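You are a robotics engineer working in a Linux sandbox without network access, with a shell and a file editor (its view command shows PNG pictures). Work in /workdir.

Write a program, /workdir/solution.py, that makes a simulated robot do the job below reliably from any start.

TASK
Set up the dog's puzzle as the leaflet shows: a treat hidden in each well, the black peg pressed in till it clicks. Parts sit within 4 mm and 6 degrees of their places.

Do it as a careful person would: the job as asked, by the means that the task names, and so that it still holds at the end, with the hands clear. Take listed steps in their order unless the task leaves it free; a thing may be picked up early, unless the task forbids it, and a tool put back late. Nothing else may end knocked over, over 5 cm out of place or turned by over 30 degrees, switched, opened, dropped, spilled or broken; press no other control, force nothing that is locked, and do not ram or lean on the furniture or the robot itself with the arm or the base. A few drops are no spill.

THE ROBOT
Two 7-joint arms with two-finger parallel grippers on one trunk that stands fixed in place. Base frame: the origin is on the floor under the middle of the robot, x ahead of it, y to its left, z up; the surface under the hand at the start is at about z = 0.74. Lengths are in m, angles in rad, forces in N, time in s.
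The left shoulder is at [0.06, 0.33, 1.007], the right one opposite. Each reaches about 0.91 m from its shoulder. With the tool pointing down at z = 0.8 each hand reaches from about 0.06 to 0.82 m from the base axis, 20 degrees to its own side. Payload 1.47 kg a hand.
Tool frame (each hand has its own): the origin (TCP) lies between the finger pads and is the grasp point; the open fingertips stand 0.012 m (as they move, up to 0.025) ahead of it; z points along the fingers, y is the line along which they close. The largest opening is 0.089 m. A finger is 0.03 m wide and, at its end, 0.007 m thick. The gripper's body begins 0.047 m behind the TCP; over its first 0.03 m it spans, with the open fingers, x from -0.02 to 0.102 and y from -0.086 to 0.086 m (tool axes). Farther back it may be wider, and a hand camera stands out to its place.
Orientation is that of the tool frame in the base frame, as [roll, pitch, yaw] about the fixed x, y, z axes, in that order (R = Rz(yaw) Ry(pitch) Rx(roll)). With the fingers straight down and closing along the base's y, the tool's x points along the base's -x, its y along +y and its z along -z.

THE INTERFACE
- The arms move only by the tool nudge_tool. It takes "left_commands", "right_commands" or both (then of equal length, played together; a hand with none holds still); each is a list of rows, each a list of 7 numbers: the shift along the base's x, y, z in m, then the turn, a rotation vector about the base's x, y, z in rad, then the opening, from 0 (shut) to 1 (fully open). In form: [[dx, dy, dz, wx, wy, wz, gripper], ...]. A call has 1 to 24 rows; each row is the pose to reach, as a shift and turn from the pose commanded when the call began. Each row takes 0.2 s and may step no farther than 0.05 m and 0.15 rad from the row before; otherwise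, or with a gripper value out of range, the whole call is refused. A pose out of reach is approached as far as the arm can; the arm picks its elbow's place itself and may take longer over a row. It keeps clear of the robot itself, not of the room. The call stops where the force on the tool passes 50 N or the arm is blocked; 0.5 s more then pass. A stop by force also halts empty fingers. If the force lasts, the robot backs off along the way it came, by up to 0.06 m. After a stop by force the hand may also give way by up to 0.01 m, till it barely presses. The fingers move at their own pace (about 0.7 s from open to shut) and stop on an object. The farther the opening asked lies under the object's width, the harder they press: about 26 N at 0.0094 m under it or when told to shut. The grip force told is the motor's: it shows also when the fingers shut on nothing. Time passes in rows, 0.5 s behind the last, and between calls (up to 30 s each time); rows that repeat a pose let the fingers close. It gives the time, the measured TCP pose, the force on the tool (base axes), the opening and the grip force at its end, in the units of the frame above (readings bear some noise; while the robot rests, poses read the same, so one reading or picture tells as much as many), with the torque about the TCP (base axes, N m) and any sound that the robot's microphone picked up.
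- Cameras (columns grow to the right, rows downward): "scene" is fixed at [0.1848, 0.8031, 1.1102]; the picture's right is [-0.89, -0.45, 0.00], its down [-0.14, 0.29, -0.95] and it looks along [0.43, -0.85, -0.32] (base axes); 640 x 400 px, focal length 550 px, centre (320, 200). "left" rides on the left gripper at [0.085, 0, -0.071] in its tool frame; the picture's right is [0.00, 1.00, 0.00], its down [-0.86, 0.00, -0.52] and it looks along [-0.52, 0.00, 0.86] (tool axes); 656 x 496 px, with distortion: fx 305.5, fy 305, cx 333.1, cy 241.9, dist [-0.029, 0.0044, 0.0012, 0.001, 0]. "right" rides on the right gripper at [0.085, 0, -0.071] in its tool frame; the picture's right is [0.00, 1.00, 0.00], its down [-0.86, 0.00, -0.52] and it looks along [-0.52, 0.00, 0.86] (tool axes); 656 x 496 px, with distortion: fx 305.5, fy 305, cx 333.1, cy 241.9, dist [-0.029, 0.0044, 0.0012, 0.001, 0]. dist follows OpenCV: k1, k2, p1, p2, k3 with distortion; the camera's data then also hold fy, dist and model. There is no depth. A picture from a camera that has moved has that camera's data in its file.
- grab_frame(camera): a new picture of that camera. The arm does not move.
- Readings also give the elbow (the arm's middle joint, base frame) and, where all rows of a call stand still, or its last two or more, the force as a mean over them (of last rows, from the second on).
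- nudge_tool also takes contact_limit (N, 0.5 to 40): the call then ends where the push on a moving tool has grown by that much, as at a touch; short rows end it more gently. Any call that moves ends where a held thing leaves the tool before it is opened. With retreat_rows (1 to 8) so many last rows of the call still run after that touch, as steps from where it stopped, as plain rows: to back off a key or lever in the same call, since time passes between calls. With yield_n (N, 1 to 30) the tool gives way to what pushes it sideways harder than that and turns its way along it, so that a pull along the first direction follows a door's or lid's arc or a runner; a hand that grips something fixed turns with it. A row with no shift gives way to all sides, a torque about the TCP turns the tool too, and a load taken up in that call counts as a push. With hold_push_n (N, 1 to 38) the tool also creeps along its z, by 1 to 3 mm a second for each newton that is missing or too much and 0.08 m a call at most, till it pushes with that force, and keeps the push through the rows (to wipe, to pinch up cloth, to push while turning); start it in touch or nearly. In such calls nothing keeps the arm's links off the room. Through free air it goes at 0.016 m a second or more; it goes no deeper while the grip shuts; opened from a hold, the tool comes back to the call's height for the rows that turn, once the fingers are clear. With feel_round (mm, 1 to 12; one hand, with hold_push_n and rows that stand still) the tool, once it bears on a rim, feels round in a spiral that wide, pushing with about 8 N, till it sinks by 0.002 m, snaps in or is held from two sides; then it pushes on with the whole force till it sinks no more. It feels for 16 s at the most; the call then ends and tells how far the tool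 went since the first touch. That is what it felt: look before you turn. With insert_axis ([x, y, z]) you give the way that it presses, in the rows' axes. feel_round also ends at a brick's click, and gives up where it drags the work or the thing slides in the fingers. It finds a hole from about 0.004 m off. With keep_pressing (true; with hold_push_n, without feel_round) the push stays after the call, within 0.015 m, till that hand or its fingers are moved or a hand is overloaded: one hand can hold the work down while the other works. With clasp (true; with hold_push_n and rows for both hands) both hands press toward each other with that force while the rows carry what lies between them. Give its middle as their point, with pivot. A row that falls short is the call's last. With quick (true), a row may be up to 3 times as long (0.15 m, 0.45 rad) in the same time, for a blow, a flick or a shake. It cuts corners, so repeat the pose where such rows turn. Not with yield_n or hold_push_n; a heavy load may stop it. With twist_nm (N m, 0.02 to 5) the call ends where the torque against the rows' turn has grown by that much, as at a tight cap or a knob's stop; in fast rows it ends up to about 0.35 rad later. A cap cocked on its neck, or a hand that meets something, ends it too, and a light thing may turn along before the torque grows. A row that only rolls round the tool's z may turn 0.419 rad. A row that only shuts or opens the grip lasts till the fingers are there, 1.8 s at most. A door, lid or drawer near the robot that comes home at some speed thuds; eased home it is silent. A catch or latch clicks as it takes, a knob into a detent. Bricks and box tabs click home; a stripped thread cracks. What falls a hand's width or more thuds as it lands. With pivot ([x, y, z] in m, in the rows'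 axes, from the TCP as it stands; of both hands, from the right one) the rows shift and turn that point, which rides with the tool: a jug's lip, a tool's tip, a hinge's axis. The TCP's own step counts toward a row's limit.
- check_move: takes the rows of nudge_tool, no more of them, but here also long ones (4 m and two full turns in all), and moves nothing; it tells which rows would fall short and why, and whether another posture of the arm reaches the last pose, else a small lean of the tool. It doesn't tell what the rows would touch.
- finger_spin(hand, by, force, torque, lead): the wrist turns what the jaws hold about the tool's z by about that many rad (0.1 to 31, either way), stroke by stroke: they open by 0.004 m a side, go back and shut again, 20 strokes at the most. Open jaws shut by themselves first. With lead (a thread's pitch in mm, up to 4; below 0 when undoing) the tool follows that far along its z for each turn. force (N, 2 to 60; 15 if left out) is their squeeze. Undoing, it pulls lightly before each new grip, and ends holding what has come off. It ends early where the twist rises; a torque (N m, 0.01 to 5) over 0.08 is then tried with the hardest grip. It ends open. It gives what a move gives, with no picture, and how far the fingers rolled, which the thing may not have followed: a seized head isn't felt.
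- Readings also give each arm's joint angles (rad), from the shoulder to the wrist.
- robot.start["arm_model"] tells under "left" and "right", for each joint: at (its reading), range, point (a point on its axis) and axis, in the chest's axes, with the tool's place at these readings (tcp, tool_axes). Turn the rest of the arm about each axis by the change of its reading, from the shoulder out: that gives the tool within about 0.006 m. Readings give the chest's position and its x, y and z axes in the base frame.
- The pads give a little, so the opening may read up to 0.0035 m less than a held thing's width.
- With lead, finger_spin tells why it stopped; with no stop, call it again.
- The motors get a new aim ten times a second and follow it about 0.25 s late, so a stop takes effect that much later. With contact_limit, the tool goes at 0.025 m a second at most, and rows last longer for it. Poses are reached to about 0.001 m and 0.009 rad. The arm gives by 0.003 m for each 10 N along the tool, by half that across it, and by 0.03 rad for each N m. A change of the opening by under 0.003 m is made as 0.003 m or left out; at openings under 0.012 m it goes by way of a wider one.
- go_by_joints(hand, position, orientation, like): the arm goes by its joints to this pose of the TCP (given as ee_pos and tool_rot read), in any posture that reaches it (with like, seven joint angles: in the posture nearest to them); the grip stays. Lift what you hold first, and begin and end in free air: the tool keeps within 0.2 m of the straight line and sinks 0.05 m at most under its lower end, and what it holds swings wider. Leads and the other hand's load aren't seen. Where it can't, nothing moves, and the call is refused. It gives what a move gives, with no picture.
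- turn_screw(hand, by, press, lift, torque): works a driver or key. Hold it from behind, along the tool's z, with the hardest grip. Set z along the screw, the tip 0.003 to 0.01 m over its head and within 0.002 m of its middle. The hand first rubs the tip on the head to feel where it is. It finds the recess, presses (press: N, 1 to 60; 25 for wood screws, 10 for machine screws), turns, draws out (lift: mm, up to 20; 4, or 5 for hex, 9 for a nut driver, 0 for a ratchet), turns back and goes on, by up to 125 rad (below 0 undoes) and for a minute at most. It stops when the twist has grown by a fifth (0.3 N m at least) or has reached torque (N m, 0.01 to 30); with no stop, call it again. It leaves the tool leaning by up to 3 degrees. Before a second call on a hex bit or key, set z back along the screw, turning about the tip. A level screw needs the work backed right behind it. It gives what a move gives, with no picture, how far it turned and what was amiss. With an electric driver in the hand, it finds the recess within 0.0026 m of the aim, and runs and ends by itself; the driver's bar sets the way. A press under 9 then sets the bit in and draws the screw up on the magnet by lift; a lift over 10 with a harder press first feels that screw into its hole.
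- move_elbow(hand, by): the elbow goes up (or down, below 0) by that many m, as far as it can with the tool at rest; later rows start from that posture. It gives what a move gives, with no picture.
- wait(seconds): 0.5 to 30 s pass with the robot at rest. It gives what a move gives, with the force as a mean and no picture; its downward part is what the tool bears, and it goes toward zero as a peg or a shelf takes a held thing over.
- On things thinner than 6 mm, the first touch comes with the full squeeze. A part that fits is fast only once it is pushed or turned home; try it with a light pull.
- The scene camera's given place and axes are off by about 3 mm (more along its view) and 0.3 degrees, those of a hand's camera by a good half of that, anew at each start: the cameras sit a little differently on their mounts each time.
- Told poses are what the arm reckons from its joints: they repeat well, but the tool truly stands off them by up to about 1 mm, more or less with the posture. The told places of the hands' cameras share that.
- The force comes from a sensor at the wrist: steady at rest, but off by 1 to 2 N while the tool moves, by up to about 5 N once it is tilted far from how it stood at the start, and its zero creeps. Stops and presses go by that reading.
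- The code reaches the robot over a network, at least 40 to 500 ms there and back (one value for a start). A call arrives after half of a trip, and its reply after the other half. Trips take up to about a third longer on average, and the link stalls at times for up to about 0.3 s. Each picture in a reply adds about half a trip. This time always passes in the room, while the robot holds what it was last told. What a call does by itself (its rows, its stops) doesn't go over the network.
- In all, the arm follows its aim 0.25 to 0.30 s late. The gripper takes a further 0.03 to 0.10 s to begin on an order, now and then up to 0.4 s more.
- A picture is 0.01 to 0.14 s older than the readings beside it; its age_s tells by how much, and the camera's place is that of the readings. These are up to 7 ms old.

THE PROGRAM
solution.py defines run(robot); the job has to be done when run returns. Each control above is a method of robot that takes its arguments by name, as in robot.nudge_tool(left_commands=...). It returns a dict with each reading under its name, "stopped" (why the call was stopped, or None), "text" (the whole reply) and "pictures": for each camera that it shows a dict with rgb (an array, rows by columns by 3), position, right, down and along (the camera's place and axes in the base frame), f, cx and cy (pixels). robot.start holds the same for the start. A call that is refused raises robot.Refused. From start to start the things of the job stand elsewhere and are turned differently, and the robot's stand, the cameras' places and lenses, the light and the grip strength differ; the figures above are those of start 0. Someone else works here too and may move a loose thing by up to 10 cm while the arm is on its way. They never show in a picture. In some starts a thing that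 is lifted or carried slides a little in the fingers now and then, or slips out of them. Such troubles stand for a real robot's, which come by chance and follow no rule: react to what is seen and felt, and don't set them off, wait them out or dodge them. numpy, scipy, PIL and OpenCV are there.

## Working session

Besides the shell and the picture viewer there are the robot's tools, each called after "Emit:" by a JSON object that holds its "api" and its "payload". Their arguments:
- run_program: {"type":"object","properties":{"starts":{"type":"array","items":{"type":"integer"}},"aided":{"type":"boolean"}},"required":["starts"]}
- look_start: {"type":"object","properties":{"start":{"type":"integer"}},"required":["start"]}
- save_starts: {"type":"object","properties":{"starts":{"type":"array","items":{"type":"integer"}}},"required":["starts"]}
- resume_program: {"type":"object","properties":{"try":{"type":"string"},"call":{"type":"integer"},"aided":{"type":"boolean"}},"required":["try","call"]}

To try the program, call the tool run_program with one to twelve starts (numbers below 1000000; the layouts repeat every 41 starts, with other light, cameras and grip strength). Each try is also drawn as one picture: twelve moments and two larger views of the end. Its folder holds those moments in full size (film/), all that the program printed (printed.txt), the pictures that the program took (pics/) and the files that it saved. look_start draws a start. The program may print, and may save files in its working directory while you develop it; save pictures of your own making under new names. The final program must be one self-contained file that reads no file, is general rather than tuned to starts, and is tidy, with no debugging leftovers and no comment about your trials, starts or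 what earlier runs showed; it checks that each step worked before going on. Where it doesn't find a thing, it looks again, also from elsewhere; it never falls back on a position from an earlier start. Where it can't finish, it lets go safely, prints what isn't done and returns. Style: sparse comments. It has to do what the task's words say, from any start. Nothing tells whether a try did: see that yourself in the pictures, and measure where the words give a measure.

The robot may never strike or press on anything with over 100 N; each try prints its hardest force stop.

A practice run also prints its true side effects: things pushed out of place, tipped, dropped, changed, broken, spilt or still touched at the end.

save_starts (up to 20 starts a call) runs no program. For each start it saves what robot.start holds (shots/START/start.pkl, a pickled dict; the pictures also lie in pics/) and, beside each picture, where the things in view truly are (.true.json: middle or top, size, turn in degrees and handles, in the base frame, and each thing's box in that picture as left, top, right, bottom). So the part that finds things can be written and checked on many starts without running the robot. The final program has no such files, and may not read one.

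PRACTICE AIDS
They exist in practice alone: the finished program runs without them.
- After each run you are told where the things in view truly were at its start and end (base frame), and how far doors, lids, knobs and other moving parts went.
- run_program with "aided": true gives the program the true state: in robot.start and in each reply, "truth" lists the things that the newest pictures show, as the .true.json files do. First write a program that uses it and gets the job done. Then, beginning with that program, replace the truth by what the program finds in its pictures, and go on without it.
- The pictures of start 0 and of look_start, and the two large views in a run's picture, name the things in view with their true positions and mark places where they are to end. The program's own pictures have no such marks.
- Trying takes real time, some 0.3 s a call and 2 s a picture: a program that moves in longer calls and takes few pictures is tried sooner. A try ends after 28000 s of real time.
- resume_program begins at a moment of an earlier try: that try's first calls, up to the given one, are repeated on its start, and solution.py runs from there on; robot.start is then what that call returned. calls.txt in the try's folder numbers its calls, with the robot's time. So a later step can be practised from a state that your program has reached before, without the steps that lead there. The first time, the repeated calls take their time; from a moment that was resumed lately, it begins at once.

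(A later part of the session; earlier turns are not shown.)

```bash
cd /workdir && cat runs/041_start4118/printed.txt; tail -130 runs/041_start4118/calls.txt | cut -c1-220; cat tools/truecheck.py
```

```text
Trying again: the left hand was held up
Trying again: the red lid is not where it was
Trying again: the left hand found no way
Trying again: there is no way to shift the red lid
Trying again: the left hand found no way
Trying again: there is no way to shift the red lid
Trying again: the left hand found no way
Trying again: there is no way to shift the red lid
Trying again: the left hand found no way
Trying again: there is no way to shift the red lid
Trying again: the left hand found no way
Trying again: there is no way to shift the red lid
Stopped: too many setbacks
Not done: red lid
224 497.6 s grab_frame
225 503.9 s nudge_tool
226 504.2 s grab_frame
227 506.1 s nudge_tool
228 508.4 s nudge_tool
229 510.0 s nudge_tool
230 512.5 s nudge_tool
231 516.4 s nudge_tool
232 516.7 s grab_frame
233 518.7 s nudge_tool
234 521.0 s nudge_tool
235 522.5 s nudge_tool
236 524.7 s nudge_tool
237 525.0 s grab_frame
238 531.0 s nudge_tool
239 531.3 s grab_frame
240 533.2 s nudge_tool
241 535.5 s nudge_tool
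242 537.2 s nudge_tool
243 539.7 s nudge_tool
244 544.7 s nudge_tool
245 545.1 s grab_frame
246 547.0 s nudge_tool
247 549.3 s nudge_tool
248 550.8 s nudge_tool
249 553.0 s nudge_tool
250 553.4 s grab_frame
251 559.0 s nudge_tool
252 559.4 s grab_frame
253 561.9 s nudge_tool
254 563.8 s nudge_tool
255 578.7 s nudge_tool
256 579.0 s grab_frame
257 580.9 s nudge_tool
258 582.8 s nudge_tool
259 583.2 s grab_frame
260 585.3 s nudge_tool
261 585.6 s grab_frame
262 588.3 s nudge_tool
263 588.6 s grab_frame
264 590.6 s nudge_tool
265 590.9 s grab_frame
266 613.5 s nudge_tool
267 615.2 s nudge_tool
268 616.7 s nudge_tool
269 617.0 s grab_frame
270 618.9 s nudge_tool
271 619.2 s grab_frame
272 621.9 s nudge_tool
273 622.2 s grab_frame
274 624.8 s nudge_tool
275 625.1 s grab_frame
276 641.9 s nudge_tool
277 643.3 s nudge_tool
278 643.6 s grab_frame
279 645.4 s nudge_tool
280 645.7 s grab_frame
281 648.4 s nudge_tool
282 648.7 s grab_frame
283 650.8 s nudge_tool
284 651.2 s grab_frame
285 668.1 s nudge_tool
286 669.7 s nudge_tool
287 671.4 s nudge_tool
288 671.7 s grab_frame
289 673.7 s nudge_tool
290 674.1 s grab_frame
291 676.9 s nudge_tool
292 677.2 s grab_frame
293 679.1 s nudge_tool
294 679.5 s grab_frame
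295 695.0 s nudge_tool
296 697.3 s nudge_tool
297 697.7 s grab_frame
298 699.6 s nudge_tool
299 699.9 s grab_frame
300 702.6 s nudge_tool
301 702.9 s grab_frame
302 705.0 s nudge_tool
303 705.3 s grab_frame
304 727.1 s nudge_tool
305 728.8 s nudge_tool
306 730.2 s nudge_tool
307 730.6 s grab_frame
308 732.5 s nudge_tool
309 732.8 s grab_frame
310 734.6 s nudge_tool
311 735.0 s grab_frame
312 737.6 s nudge_tool
313 738.0 s grab_frame
314 757.5 s nudge_tool
315 759.8 s nudge_tool
316 760.2 s grab_frame
317 762.1 s nudge_tool
318 762.5 s grab_frame
319 765.1 s nudge_tool
320 765.5 s grab_frame
321 768.3 s nudge_tool
322 768.7 s grab_frame
323 787.8 s nudge_tool
324 789.5 s nudge_tool
325 791.0 s nudge_tool
326 791.3 s grab_frame
327 793.2 s nudge_tool
328 793.5 s grab_frame
329 796.2 s nudge_tool
330 796.5 s grab_frame
331 798.4 s nudge_tool
332 798.7 s grab_frame
333 816.0 s nudge_tool
334 817.5 s nudge_tool
335 817.8 s grab_frame
336 819.7 s nudge_tool
337 820.0 s grab_frame
338 822.7 s nudge_tool
339 823.0 s grab_frame
340 825.2 s nudge_tool
341 825.5 s grab_frame
342 846.9 s nudge_tool
343 848.6 s nudge_tool
344 850.0 s nudge_tool
345 850.3 s grab_frame
346 852.2 s nudge_tool
347 852.5 s grab_frame
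348 855.2 s nudge_tool
349 855.6 s grab_frame
350 857.6 s nudge_tool
351 858.0 s grab_frame
352 884.5 s nudge_tool
353 888.5 s nudge_tool
import sys,re,numpy as np
txt=open(sys.argv[1]).read()
G={'green slider':(-110,45,.789),'orange slider':(-59,45,.789),'purple slider':(-8,45,.789),'locking peg':(27.4,45,.773),'blue lid':(95,-50,.784),'yellow lid':(0,-50,.784),'red lid':(-95,-50,.784)}
for l in txt.splitlines():
    s,rest=l.split(':',1)
    T={n.strip():(np.array(eval(p)),float(a)) for n,p,a in re.findall(r'([a-z ]+) middle (\[[^\]]+\]), turned (-?[\d.]+)',rest)}
    b,a=T['puzzle board'];c,sn=np.cos(np.radians(a)),np.sin(np.radians(a))
    out=[]
    for n,g in G.items():
        p,t=T[n];d=(p-b)*1000;x,y=c*d[0]+sn*d[1],-sn*d[0]+c*d[1]
        out.append('%s %.1f/%.0f%s'%(n[:3],np.hypot(x-g[0],y-g[1]),(p[2]-g[2])*1000,' %.0f°'%((t-a+90)%180-90) if 'slider' in n else ''))
    print(s,' | '.join(out))
```

View /workdir/runs/041_start4118/film.png

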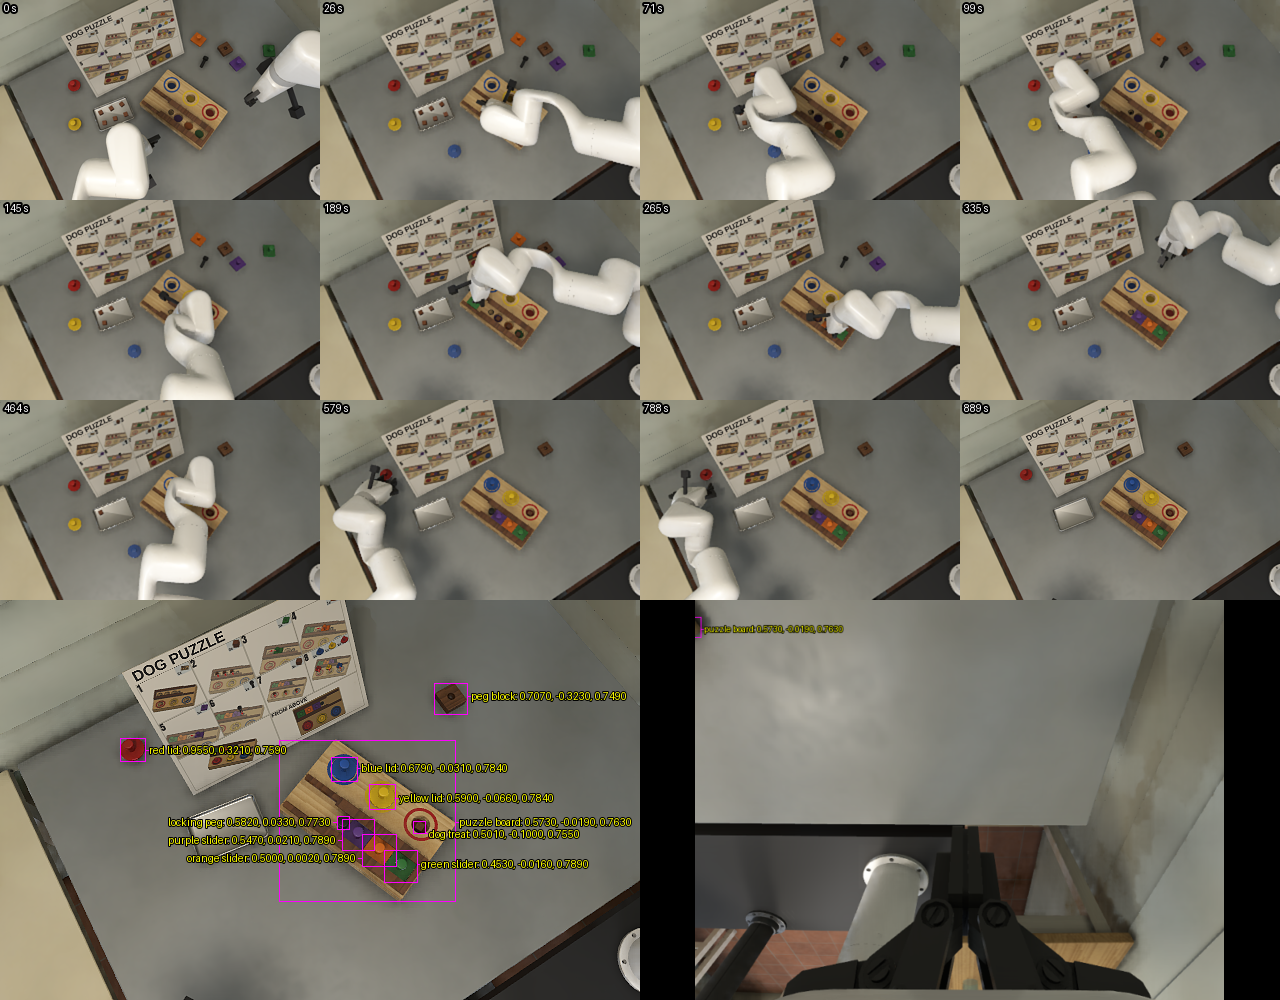

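```bash
cd /workdir && cat tools/contact.py; ls runs/041_start4118/pics | tail -80 | tr '\n' ' '; wc -l src/*; cat src/h_job.py
```

```text
import cv2,glob,numpy as np,os,sys
run,a,b=sys.argv[1],int(sys.argv[2]),int(sys.argv[3]); name=sys.argv[4] if len(sys.argv)>4 else 'a'
fs=sorted(glob.glob(f'/workdir/runs/{run}/pics/*.png'),key=lambda f:int(os.path.basename(f).split('_')[0]))[3:]
print(len(fs)); ims=[]
for f in fs[a:b]:
    im=cv2.resize(cv2.imread(f),(240,182),interpolation=cv2.INTER_AREA)
    cv2.putText(im,os.path.basename(f)[:5],(5,20),0,0.6,(0,255,255),2); ims.append(im)
ims+=[ims[0]*0]*(-len(ims)%7)
cv2.imwrite(f'/workdir/view/{name}.png',np.vstack([np.hstack(ims[i:i+7]) for i in range(0,len(ims),7)]))
303_left.json 303_left.png 305_left.json 305_left.png 307_left.json 307_left.png 309_left.json 309_left.png 314_left.json 314_left.png 316_left.json 316_left.png 318_left.json 318_left.png 320_left.json 320_left.png 323_left.json 323_left.png 325_left.json 325_left.png 328_left.json 328_left.png 330_left.json 330_left.png 334_left.json 334_left.png 336_left.json 336_left.png 338_left.json 338_left.png 340_left.json 340_left.png 344_left.json 344_left.png 346_left.json 346_left.png 348_left.json 348_left.png 350_left.json 350_left.png 354_left.json 354_left.png 357_left.json 357_left.png 359_left.json 359_left.png 361_left.json 361_left.png 364_left.json 364_left.png 366_left.json 366_left.png 368_left.json 368_left.png 370_left.json 370_left.png 375_left.json 375_left.png 377_left.json 377_left.png 379_left.json 379_left.png 381_left.json 381_left.png 384_left.json 384_left.png 386_left.json 386_left.png 388_left.json 388_left.png 390_left.json 390_left.png 395_left.json 395_left.png 397_left.json 397_left.png 399_left.json 399_left.png 401_left.json 401_left.png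    176 src/a_model.py
   203 src/b_vision.py
   190 src/c_search.py
   233 src/d_arm.py
   138 src/e_places.py
   248 src/f_scene.py
   163 src/g_motion.py
   569 src/h_job.py
   158 src/z_dev.py
  2078 total


# ---------------------------------------------------------------- looking round

LOOKOUTS = [(0.45, 0.22), (0.78, 0.22), (0.78, -0.3), (0.45, -0.35), (0.55, -0.05), (0.4, 0.42), (0.6, -0.52)]


class Seeker(Mover):
    def __init__(self, robot):
        super().__init__(robot)
        self.views = [arm.look(robot.start) for arm in self.arms]
        self.overview = View(robot.start["pictures"]["scene"])
        spot_leaflet(self.leaflet, self.views, self.overview)
        self.board.T = max(map(spot_board, self.views), key=lambda pair: pair[0])[1]

    def lookouts(self, first=()):
        for point, distance in [*first, *(((x, y, TABLE_Z), 0.36) for x, y in LOOKOUTS)]:
            try:
                yield self.view_of(self.by_nearness(np.array(point))[0], point, distance)
            except Trouble:
                continue

    def survey(self):
        views = list(self.views)
        for arm in self.arms:
            self.park(arm)
        self.find_board()
        for arm in (self.right, self.left):
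            self.calibrate(arm)
        for view, arm in zip(views, self.arms):
            view.remount(arm.mount)
            self.note(view)
        for view in self.lookouts():
            views.append(view)
            self.note(view)
            sure = all(thing.score > SURE[thing.kind] + 0.1 for thing in self.parts + [self.block])
            if sure and len(self.treats) >= len(WELLS) and self.leaflet.T is not None:
                break
        spot_leaflet(self.leaflet, views, self.overview)
        self.dish = [treat.centre for treat in self.treats]

    def find_board(self):
        if not any(map(self.seek_board, self.lookouts([] if self.board.T is None else [(self.board.centre, 0.33)]))):
            raise Trouble("the board was not found")

    def calibrate(self, arm):
        views = [self.view_of(arm, self.point((0, 0), FLOOR), 0.23, turn, slant)
                 for turn, slant in ((-1.5, 0), (0, 0.6), (0, 0), (1.5, 0))]
        mount, match = calibrate(self.board, views)
        if match < 0.55:
            raise Trouble("the board could not be measured")
        arm.mount = mount
        self.check_board(views[2])

    def locate(self, thing):
        """Finds a thing that has been moved or has fallen, however it lies."""
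        first = [] if thing.T is None else [(np.r_[thing.centre[:2], TABLE_Z + 0.02], d) for d in (0.24, 0.36)]
        self.riding.pop(thing, None)
        thing.T = thing.grip = None
        for view in self.lookouts(first):
            clear = view.without(self.solids(self.board) + self.lookalikes(thing))
            points = [there[:3, 3] for level in (0, FLOOR) for there, _ in glimpses(thing, clear, level, 0.008)
                      if self.over_board(there[:3, 3]) == bool(level)]
            if thing.kind == "lid" and self.lid_shows(view, thing):
                points.append(self.point(ROUND_WELLS[thing.colour], FLOOR))
            for point in sorted(points, key=lambda p: norm(p - view.T[:3, 3]))[:3]:
                if self.examine(thing, point + 0.012 * UP):
                    return
        raise Trouble("the %s was not found" % thing.name)

    def examine(self, thing, point):
        """Measures a thing from above and from two sides; tells whether it is there."""
        arm = self.handiest(point)
        views = [self.view_of(arm, point, 0.2, *way) for way in ((-1.3, 0.65), (0, 0), (1.3, 0.65))]
        return self.measure(thing, point, views)

    def check_well(self, colour):
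        point = self.point(WELLS[colour], FLOOR)
        view = self.view_of(self.handiest(point), point, 0.17)
        self.check_board(view)
        if self.holds_treat(view, colour):
            self.filled.add(colour)
        return colour in self.filled

    def check_slider(self, arm, slider):
        view = self.view_of(arm, slider.centre, 0.16)
        self.check_board(view)
        if not self.sight(slider, view):
            raise Trouble("the %s does not show in the channel" % slider.name)

    def unaccounted(self):
        return len(self.treats) + len(self.filled) < len(WELLS)

    def empty_wells(self, p, within):
        away = {c: norm(self.point(at, FLOOR)[:2] - p[:2]) for c, at in WELLS.items() if c not in self.filled}
        return [colour for colour in sorted(away, key=away.get) if away[colour] < within]

    def count_treats(self):
        """Looks for the treats that are not accounted for: in the wells, on the board and on the table."""
        lost = [treat for treat in self.treats if treat.missing]
        let_go = [treat for treat in lost if treat in self.riding]
        for treat in lost:
            self.treats.remove(treat)
            self.riding.pop(treat, None)
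        for treat in lost:
            for colour in self.empty_wells(treat.centre, 0.15):
                if self.unaccounted():
                    self.check_well(colour)
        if not self.unaccounted():
            return
        spots = [np.r_[treat.centre[:2], TABLE_Z + 0.03] for treat in lost]
        spots += [self.point(at, FLOOR) for at in ((-85, -45), (-85, 55), (85, 55), (85, -45))]
        views = []
        for view in self.lookouts([(point, 0.24) for point in spots]):
            views.append(view)
            self.note(view)
            if self.unaccounted() and len(views) == len(spots):
                self.note_stray(views)
            if not self.unaccounted():
                return
        for colour in self.empty_wells(self.board.centre, 0.2):
            self.check_well(colour)
        for treat in let_go:
            if self.unaccounted():      # put right into a well and seen nowhere else
                self.filled.update(self.empty_wells(treat.centre, 0.012))


# ---------------------------------------------------------------- taking and setting down

# How far over its place, in mm, a thing is just clear of the board.
CLEAR = {"treat": 9, "slider": 13, "lid": 11, "peg": 13}
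POISE = 0.018       # how high over a thing the fingers begin to feel for it


def holds(arm, thing):
    return arm.opening > max(arm.width + 0.0018, ((thing.grip or GRIPS[thing.kind])[1] - 7) * MM)


class Handler(Seeker):
    def take(self, arm, thing, path, grasp):
        """Closes the fingers on the thing."""
        _, width, opening, _ = grip_of(thing)
        self.park(arm.other)
        arm.width = opening
        arm.move(path, 0.04)
        view = self.look(arm)
        if thing in self.riding:
            self.check_board(view)
        if not self.sight(thing, view):
            raise Trouble("the %s is not where it was" % thing.name)
        self.note(view, thing)
        poses = grasps(thing, self.heights(thing), grasp[3])
        poses[:, 3] = grasp[3] + wrap(poses[:, 3] - grasp[3])
        change = norm((poses - grasp) / (0.02, 0.02, 0.02, 0.5, 0.12, 0.1))
        if not len(poses) or change.min() > 1:
            raise Trouble("the %s has shifted" % thing.name)
        grasp = poses[change.argmin()]
        arm.move([raised(grasp, 0.045), raised(grasp, 0.022)], 0.015)
        arm.follow([grasp], 0.004, contact_limit=4)
        thing.missing = True
        if norm(arm.pose[:3] - grasp[:3]) > (0.004 if thing.kind == "treat" else 0.003):    # on the dish's rim
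            raise Trouble("the fingers did not get down to the %s" % thing.name)
        arm.grip(GENTLE if thing.kind == "treat" else 0)
        if not holds(arm, thing) or arm.opening > width + (0.008 if thing.kind == "treat" else 0.0025):
            raise Trouble("the fingers did not close on the %s" % thing.name)
        held = inverse(arm.tool) @ thing.T
        if thing.kind == "treat":
            held = held @ frame(w=UP * wrap(np.arctan2(-held[1, 0], held[1, 1]), PI / 2))
        arm.load, arm.held, thing.missing = thing, frame((0, -grip_point(thing, held)[1], 0)) @ held, False
        self.riding.pop(thing, None)

    def carry(self, arm, path, step=0.03, **options):
        """Moves with a load; tells whether the tool got to the end."""
        arrived = arm.follow(path, step, **options)
        thing = arm.load
        thing.T = arm.tool @ arm.held
        if not arrived:
            arm.grip(arm.width)
        if not holds(arm, thing):
            arm.load, thing.missing = None, True
            raise Trouble("the %s slipped out of the fingers" % thing.name)
        return arrived

    def release(self, arm):
        thing, arm.load = arm.load, None
        self.record(thing, arm.tool @ arm.held)
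        arm.grip(arm.opening + 0.007)
        arm.rise(0.06)

    def hover(self, arm, places):
        """Carries the load over the handiest of the places and measures both; returns the place and the tool's goal."""
        thing = arm.load
        for _ in range(2):
            _, _, place, path = self.delivery(arm, thing, places, [(0, arm.pose, arm.q, arm.held)], self.heights(thing))
            if place is None:
                raise Trouble("there is no way to bring the %s" % thing.name)
            if not self.carry(arm, [*path[:CROSSING.stop], raised(path[-1], (CLEAR[thing.kind] + 22) * MM)]):
                raise Trouble("the %s hand was held up" % arm.side)
            view = self.look(arm)
            self.sight_load(arm, view)
            if not place.board or self.track_board(view):
                return place, place.tools(thing, arm.held, path[-1][3])
            self.carry(arm, [raised(arm.pose, 0.16)])
            if not self.seek_board(self.look(arm)):
                break
        raise Trouble("the board is not where it was")

    def set_down(self, arm, places):
        thing = arm.load
        place, goal = self.hover(arm, places)
        clear = CLEAR[thing.kind] * MM if place.board else 0.008
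        for attempt in range(1 if thing.kind == "peg" else 3):      # a miss may have turned the peg in the fingers
            self.carry(arm, [raised(goal, arm.pose[2] - goal[2]), raised(goal, clear)], 0.01)
            self.carry(arm, [raised(goal, 0 if place.board else -0.001)], 0.002, contact_limit=4)
            tight = thing.kind in ("peg", "lid") or (thing.kind == "slider" and attempt)
            if place.board and tight and arm.pose[2] - goal[2] > 0.003:
                arm.push(8, 3, feel_round=4)
                self.carry(arm, [raised(arm.pose, max(goal[2] - arm.pose[2], 0))], 0.003)
            if arm.pose[2] - goal[2] < (0.003 if place.board else 0.007):
                return self.release(arm)
            self.carry(arm, [raised(arm.pose, goal[2] + clear + 0.02 - arm.pose[2])], 0.005)
            view = self.look(arm)
            self.sight_load(arm, view)
            if place.board:
                self.check_board(view)
            goal = place.tools(thing, arm.held, goal[3])
        raise Trouble("the %s would not go down" % thing.name)

    def bring(self, thing, place):
        """Brings a thing to a place, by way of the table where one grasp won't do; returns the arm."""
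        for _ in range(3):
            if thing.T is None or thing.missing:
                self.locate(thing)
            places, thing.grip = [place], None
            cost, arm, path, grasp = self.plan(thing, places)
            if cost > 6:
                stages = self.stages(thing, place)
                for thing.grip in (None, BY_SHAFT, BY_ENDS) if thing.kind == "peg" and arm is None else (None,):
                    staged = self.plan(thing, [stage for stage in stages if stage.cost < cost - 1])
                    if staged[0] < cost:
                        places, (cost, arm, path, grasp) = stages, staged
                        break
            if arm is None:
                self.dislodge(thing)
                break
            self.take(arm, thing, path, grasp)
            if not self.carry(arm, [raised(arm.pose, 0.03)], 0.005, contact_limit=8):
                self.release(arm)
                break
            if thing.kind == "peg":
                self.sight_load(arm, self.look(arm))
            self.set_down(arm, places)
            if places[0] is place:
                return arm
            thing.missing = lean(thing.T) > 0.1 and thing.kind != "peg"
        thing.missing = True
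        raise Trouble("there is no way to bring the %s" % thing.name)

    def poise(self, arm, thing, aims):
        """Brings the ends of the shut fingers just over the best of the aims at a thing, each (point, yaw, cost)."""
        rows = np.array([(*point, yaw, tilt, 0, cost) for point, yaw, cost in aims for tilt in TILTS])
        ends, tilts = rows[:, :6], rows[:, 4]
        axes, tip = tool_axes(ends).swapaxes(1, 2), np.c_[-0.013 * (tilts > 0), 0 * tilts, 0 * tilts + fingertip(0)]
        ends[:, :3] -= (tip[:, None] @ axes)[:, 0]
        others, (tips, bulk) = self.heights(thing), (ends[:, None, :3] + points @ axes for points in hand_points(0))
        room = np.minimum(others.gap(tips), others.gap(bulk, True) - 0.009)
        self.park(arm.other)
        arm.width = 0
        self.go(arm, raised(ends, POISE), 6 * tilts + rows[:, 6] - np.minimum(room, 0) / MM)

    def touch(self, arm, thing, top):
        self.poise(arm, thing, [(top, yaw, 0) for yaw in np.arange(12) * PI / 6])
        arm.follow([raised(arm.pose, -POISE - 0.013)], 0.003, contact_limit=3)

    def dislodge(self, thing):
        """Gets a thing that is hemmed in to where there is room for the fingers, by one means or another."""
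        thing.grip, thing.missing = None, True
        if thing is self.peg and lean(thing.T) > 2.8:       # it stands on its head and has to be toppled
            self.shove(thing, 0.04)
        elif thing is self.peg and thing in self.riding and abs(self.offset(thing, PEG_DROP)[1]) < 0.025:
            self.draw_out(thing)
        elif thing is self.peg and self.setbacks % 3:
            self.roll_out(thing)
        elif thing.kind in RIM_GRIPS and self.setbacks % 2:
            self.tug(thing)
        elif self.setbacks:
            self.shove(thing, 0.008)

    def ways_out(self, thing, far):
        """Directions in which the thing might be moved so far along the table, as (cost, direction)."""
        others, body, moved = self.heights(thing), apply(thing.T, thing.points), copy.copy(thing)
        for yaw in np.arange(16) * PI / 8:
            way = frame(w=UP * yaw)[:3, 0]
            moved.T = frame(far * way) @ thing.T
            swept = body + np.linspace(0.005, far, 8)[:, None, None] * way
            blocked = np.mean(swept[..., 2] < others.under(swept) - 0.003)
            reach = min(norm(moved.centre - arm.shoulder) for arm in self.arms)
            yield 50 * blocked + 10 * reach + 3 * (not len(grasps(moved, others))), way

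    def tug(self, thing):
        """Pinches a part, however that turns it, and draws it along."""
        shift = 0.07 * min(self.ways_out(thing, 0.07), key=lambda pair: pair[0])[1]
        thing.grip = ANYHOW
        arm, path, grasp = self.plan_shift(thing, shift)
        self.park(arm.other)
        arm.width = opening = grip_of(thing)[2]
        arm.move(path, 0.04)
        arm.follow([grasp], 0.004, contact_limit=3)
        arm.grip(0)
        arm.follow([arm.pose + np.r_[shift + 0.001 * UP, 0, 0, 0]], 0.004, contact_limit=6)
        arm.grip(opening)
        arm.rise(0.08)

    def shove(self, thing, height):
        """Pushes a thing along with the shut fingers, so high over its lowest point."""
        arm, others, body, aims = self.handiest(thing.centre), self.heights(thing), apply(thing.T, thing.points), []
        for cost, way in self.ways_out(thing, 0.05):
            behind = thing.centre + way * (((body - thing.centre) @ way).min() - 0.02)
            behind[2] = body[:, 2].min() + height
            track = apply(frame(behind, UP * heading(way)), grid((-9, 60), (-17, 17), (0, 0), (15, 7, 1)))
            if others.gap(track) > 0:
                aims += [(behind, heading(way) + side, cost) for side in (-PI / 2, PI / 2)]
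        if not aims:
            raise Trouble("there is no room beside the %s" % thing.name)
        self.poise(arm, thing, aims)
        arm.move([raised(arm.pose, -POISE)], 0.004, contact_limit=4)
        way = np.r_[arm.tool[:2, 1] * np.sign(arm.tool[:3, 1] @ (thing.centre - arm.pose[:3])), 0, 0, 0, 0]
        arm.follow([arm.pose + 0.065 * way], 0.004, contact_limit=5)
        arm.follow([arm.pose - 0.02 * way], 0.005, contact_limit=5)
        arm.rise(0.08)

    def drag(self, arm, thing, top, way):
        """Draws the shut fingers along, bearing lightly on a thing."""
        self.touch(arm, thing, top)
        arm.follow([arm.pose + np.r_[way, 0, 0, 0]], 0.004, hold_push_n=2, insert_axis=[0, 0, -1])
        arm.aim = arm.tool
        arm.rise(0.06)

    def roll_out(self, peg):
        """Rolls the peg by its head away from what it lies against."""
        way = min(self.ways_out(peg, 0.035), key=lambda pair: pair[0])[1]
        self.drag(self.handiest(peg.centre), peg, grip_point(peg) + 0.012 * UP - 0.003 * way, 0.035 * way)

    def draw_out(self, peg):
        """Draws a peg that lies between the channel's lips to the bay, by its shaft; by its head it would tip up."""
        arm, way = self.handiest(peg.centre), self.board.T[:3, 0]
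        way = way * (way @ (self.point(BAY, FLOOR) - peg.centre))
        self.drag(arm, peg, apply(peg.T, 0.018 * UP) + 0.0065 * UP, way)
        self.record(peg, frame(way) @ peg.T)
        self.check_slider(arm, self.sliders["purple"])

    def back_off(self):
        """Sets down what is held and lifts the hands clear."""
        for arm in self.arms:
            thing = arm.load
            if thing:
                leans = (PEG_LEAN, 1.1, 0.8, 0.5) if thing.kind == "peg" else (0,)
                try:
                    self.set_down(arm, [Place(frame(at) @ leaning(k * PI / 4, by), cost=-3 * (by - leans[0]))
                                        for at in self.free_spots(thing, arm) for by in leans
                                        for k in range(8 if by else 1)])
                except Trouble:
                    if arm.load:
                        arm.follow([raised(arm.pose, TABLE_Z - arm.pose[2])], 0.003, contact_limit=4)
                        self.release(arm)
                thing.missing = True
            if arm.pose[2] < TABLE_Z + 0.11:
                if arm.width < arm.opening - 0.003:
                    arm.grip(arm.opening + 0.008)
                arm.rise(TABLE_Z + 0.12 - arm.pose[2])


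# ---------------------------------------------------------------- the leaflet's steps

class Job(Handler):
    def __init__(self, robot):
        super().__init__(robot)
        self.locked, self.covered, self.jams = False, set(), 0

    def fill(self, wells):
        """Drops a treat into one of the wells, the farthest first so that none is carried over a full one."""
        self.count_treats()
        empty = [colour for colour in wells if colour not in self.filled]
        if not empty:
            return
        if not self.treats:
            raise Trouble("there is no treat left")
        treat = min(self.treats, key=lambda treat: (treat not in self.riding, norm(treat.centre - self.board.centre)))
        if treat not in self.riding and all(norm(treat.centre - p) > 0.006 for p in self.dish):
            treat.missing = not self.examine(treat, treat.centre)
            if treat.missing:
                raise Trouble("a treat is not where it was")
        colour = max(empty, key=lambda colour: norm(self.point(WELLS[colour], FLOOR) - treat.centre))
        self.bring(treat, Place(TREAT_DROPS[colour], self.board, PI / 2))
        treat.missing = True
        if not self.check_well(colour):
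            raise Trouble("no treat shows in the %s well" % colour)
        self.treats.remove(treat)
        self.riding.pop(treat)

    def entered(self, slider):
        return not slider.missing and slider in self.riding and in_channel(self.riding[slider])

    def slide(self, slider):
        home = SLIDER_HOMES[slider.colour]
        for _ in range(5):
            if slider.T is None or slider.missing:
                self.locate(slider)
            if not self.entered(slider):
                self.bring(slider, Place(on_board(BAY, FLOOR), self.board, PI))
            elif abs(self.offset(slider, home)[0]) > 0.002:
                self.shift(slider, home)
            else:
                return
        raise Trouble("the %s is not in its place" % slider.name)

    def shift(self, slider, home):
        """Moves a slider along the channel by its knob."""
        arm, path, grasp = self.plan_shift(slider, -self.offset(slider, home)[0] * self.board.T[:3, 0])
        self.take(arm, slider, path, grasp)
        slider.T = arm.tool @ arm.held
        way = np.r_[self.board.T[:2, :2] @ -self.offset(slider, home)[:2], 0.0005, 0, 0, 0]
        for part in line(arm.pose, arm.pose + way, 3)[0]:
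            if not self.carry(arm, [part], 0.005, contact_limit=6):
                break
        self.release(arm)
        self.check_slider(arm, slider)
        self.jams += abs(self.offset(slider, home)[0]) > 0.004
        if self.jams > 7:
            raise Hopeless("something blocks the channel")

    def peg_in_hole(self):
        """Looks straight down for the peg's round head over the hole."""
        point = self.point(PEG_HOLE, PEG_LOOSE + PEG_LENGTH)
        view = self.view_of(self.handiest(point), point, 0.15)
        self.check_board(view)
        loose = self.board.T @ on_board(PEG_HOLE, PEG_LOOSE)
        score, T = best_fit(self.peg, [loose], [self.isolate(self.peg, view, loose)], LEVEL, (10, 6, 4, 3))
        if score < 0.55 or norm(T[:2, 3] - loose[:2, 3]) > 0.004:
            return False
        self.record(self.peg, loose)
        return True

    def lock(self):
        near = self.peg.T is not None and norm(self.peg.centre[:2] - self.point(PEG_HOLE, 0)[:2]) < 0.04
        if not (near and self.peg_in_hole()):
            self.peg.missing |= near
            self.bring(self.peg, Place(PEG_DROP, self.board))
            if not self.peg_in_hole():
                raise Trouble("the peg is not in its hole")
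        self.press(self.handiest(self.peg.centre))

    def press(self, arm):
        """Presses the peg home with the shut fingers."""
        top = self.point(PEG_HOLE, PEG_LOOSE + PEG_LENGTH)
        self.touch(arm, self.peg, top)

        def standing():
            """How far the peg, felt by the fingers, stands above its home."""
            return arm.tip_height() - top[2] + (PEG_LOOSE - PEG_HOME) * MM

        if standing() > (FLOOR - PEG_HOME - 3) * MM:
            self.peg.T = None
            raise Trouble("the peg stands beside its hole")
        heard = False
        for force in (14, 26, 34, 38):
            if standing() > 0.003:
                heard |= arm.push(force, 8, yield_n=2)
        if standing() > 0.003:
            arm.follow([raised(arm.pose, -0.014)], 0.001, yield_n=2)
        left = standing()
        arm.rise(0.06)
        if not (abs(left) < 0.0025 or (heard and abs(left) < 0.004)):
            raise Trouble("the peg did not click in")
        self.record(self.peg, self.board.T @ on_board(PEG_HOLE, PEG_HOME))
        self.locked = True

    def seated(self, lid):
        """Whether a lid that is in doubt sits in its well, by a look from aside and by the height of its knob."""
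        point = self.point(ROUND_WELLS[lid.colour], FLOOR)
        if lid.T is not None and norm(lid.centre[:2] - point[:2]) > 0.05:
            return False
        arm = self.handiest(point)
        view = self.view_of(arm, point, 0.2, slant=0.4)
        self.check_board(view)
        if not self.lid_shows(view, lid):
            return False
        self.record(lid, self.board.T @ LID_HOMES[lid.colour])
        top = apply(lid.T, LID_HEIGHT * MM * UP)
        self.touch(arm, lid, top)
        lid.missing = abs(arm.tip_height() - top[2]) > 0.002
        arm.rise(0.06)
        return not lid.missing

    def cover(self, lid):
        if not (lid.missing and self.seated(lid)):
            view = self.look(self.bring(lid, Place(LID_HOMES[lid.colour], self.board)))
            self.check_board(view)
            self.record(lid, self.board.T @ LID_HOMES[lid.colour])
            if not self.lid_shows(view, lid):
                lid.missing = True
                raise Trouble("the %s does not show in its ring" % lid.name)
        self.covered.add(lid)

    def inspect(self):
        """Looks the lids over once more; the peg keeps the sliders where they are."""
        for lid in self.lids.values():
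            view = self.view_of(self.handiest(lid.centre), lid.centre, 0.2)
            self.check_board(view)
            if not self.lid_shows(view, lid):
                lid.missing = True
                self.covered.discard(lid)

    def insist(self, action):
        for self.setbacks in range(12):
            try:
                if self.board.missing:
                    self.find_board()
                return action()
            except (Trouble, self.robot.Refused) as trouble:
                print("Trying again:", trouble)
                self.back_off()
        raise Trouble("too many setbacks")

    def undone(self):
        """The steps still to do, in the leaflet's order."""
        steps = []
        if not self.filled >= set(CHANNEL_WELLS):
            steps.append(("treats in the channel", self.fill, CHANNEL_WELLS))
        for slider in self.sliders.values():
            if not self.entered(slider) or abs(self.offset(slider, SLIDER_HOMES[slider.colour])[0]) > 0.003:
                steps.append((slider.name, self.slide, slider))
        if not self.locked:
            steps.append(("peg", self.lock))
        if not self.filled >= set(ROUND_WELLS):
            steps.append(("treats in the ringed wells", self.fill, ROUND_WELLS))
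        for lid in self.lids.values():
            if lid not in self.covered:
                steps.append((lid.name, self.cover, lid))
        return steps

    def next_step(self):
        for _, action, *args in self.undone()[:1]:
            action(*args)

    def work(self):
        self.insist(self.survey)
        for _ in range(24):
            if not self.undone():
                self.insist(self.inspect)
            if not self.undone():
                return
            self.insist(self.next_step)


def run(robot):
    job = Job(robot)
    try:
        job.work()
    except Exception as trouble:
        print("Stopped:", trouble)
    for arm in job.arms:
        try:
            job.back_off()
            job.park(arm)
        except (Trouble, robot.Refused) as trouble:
            print("The %s hand stays where it is:" % arm.side, trouble)
    left = [step[0] for step in job.undone()]
    print("Not done: " + ", ".join(left) if left else "The puzzle is set up.")
```

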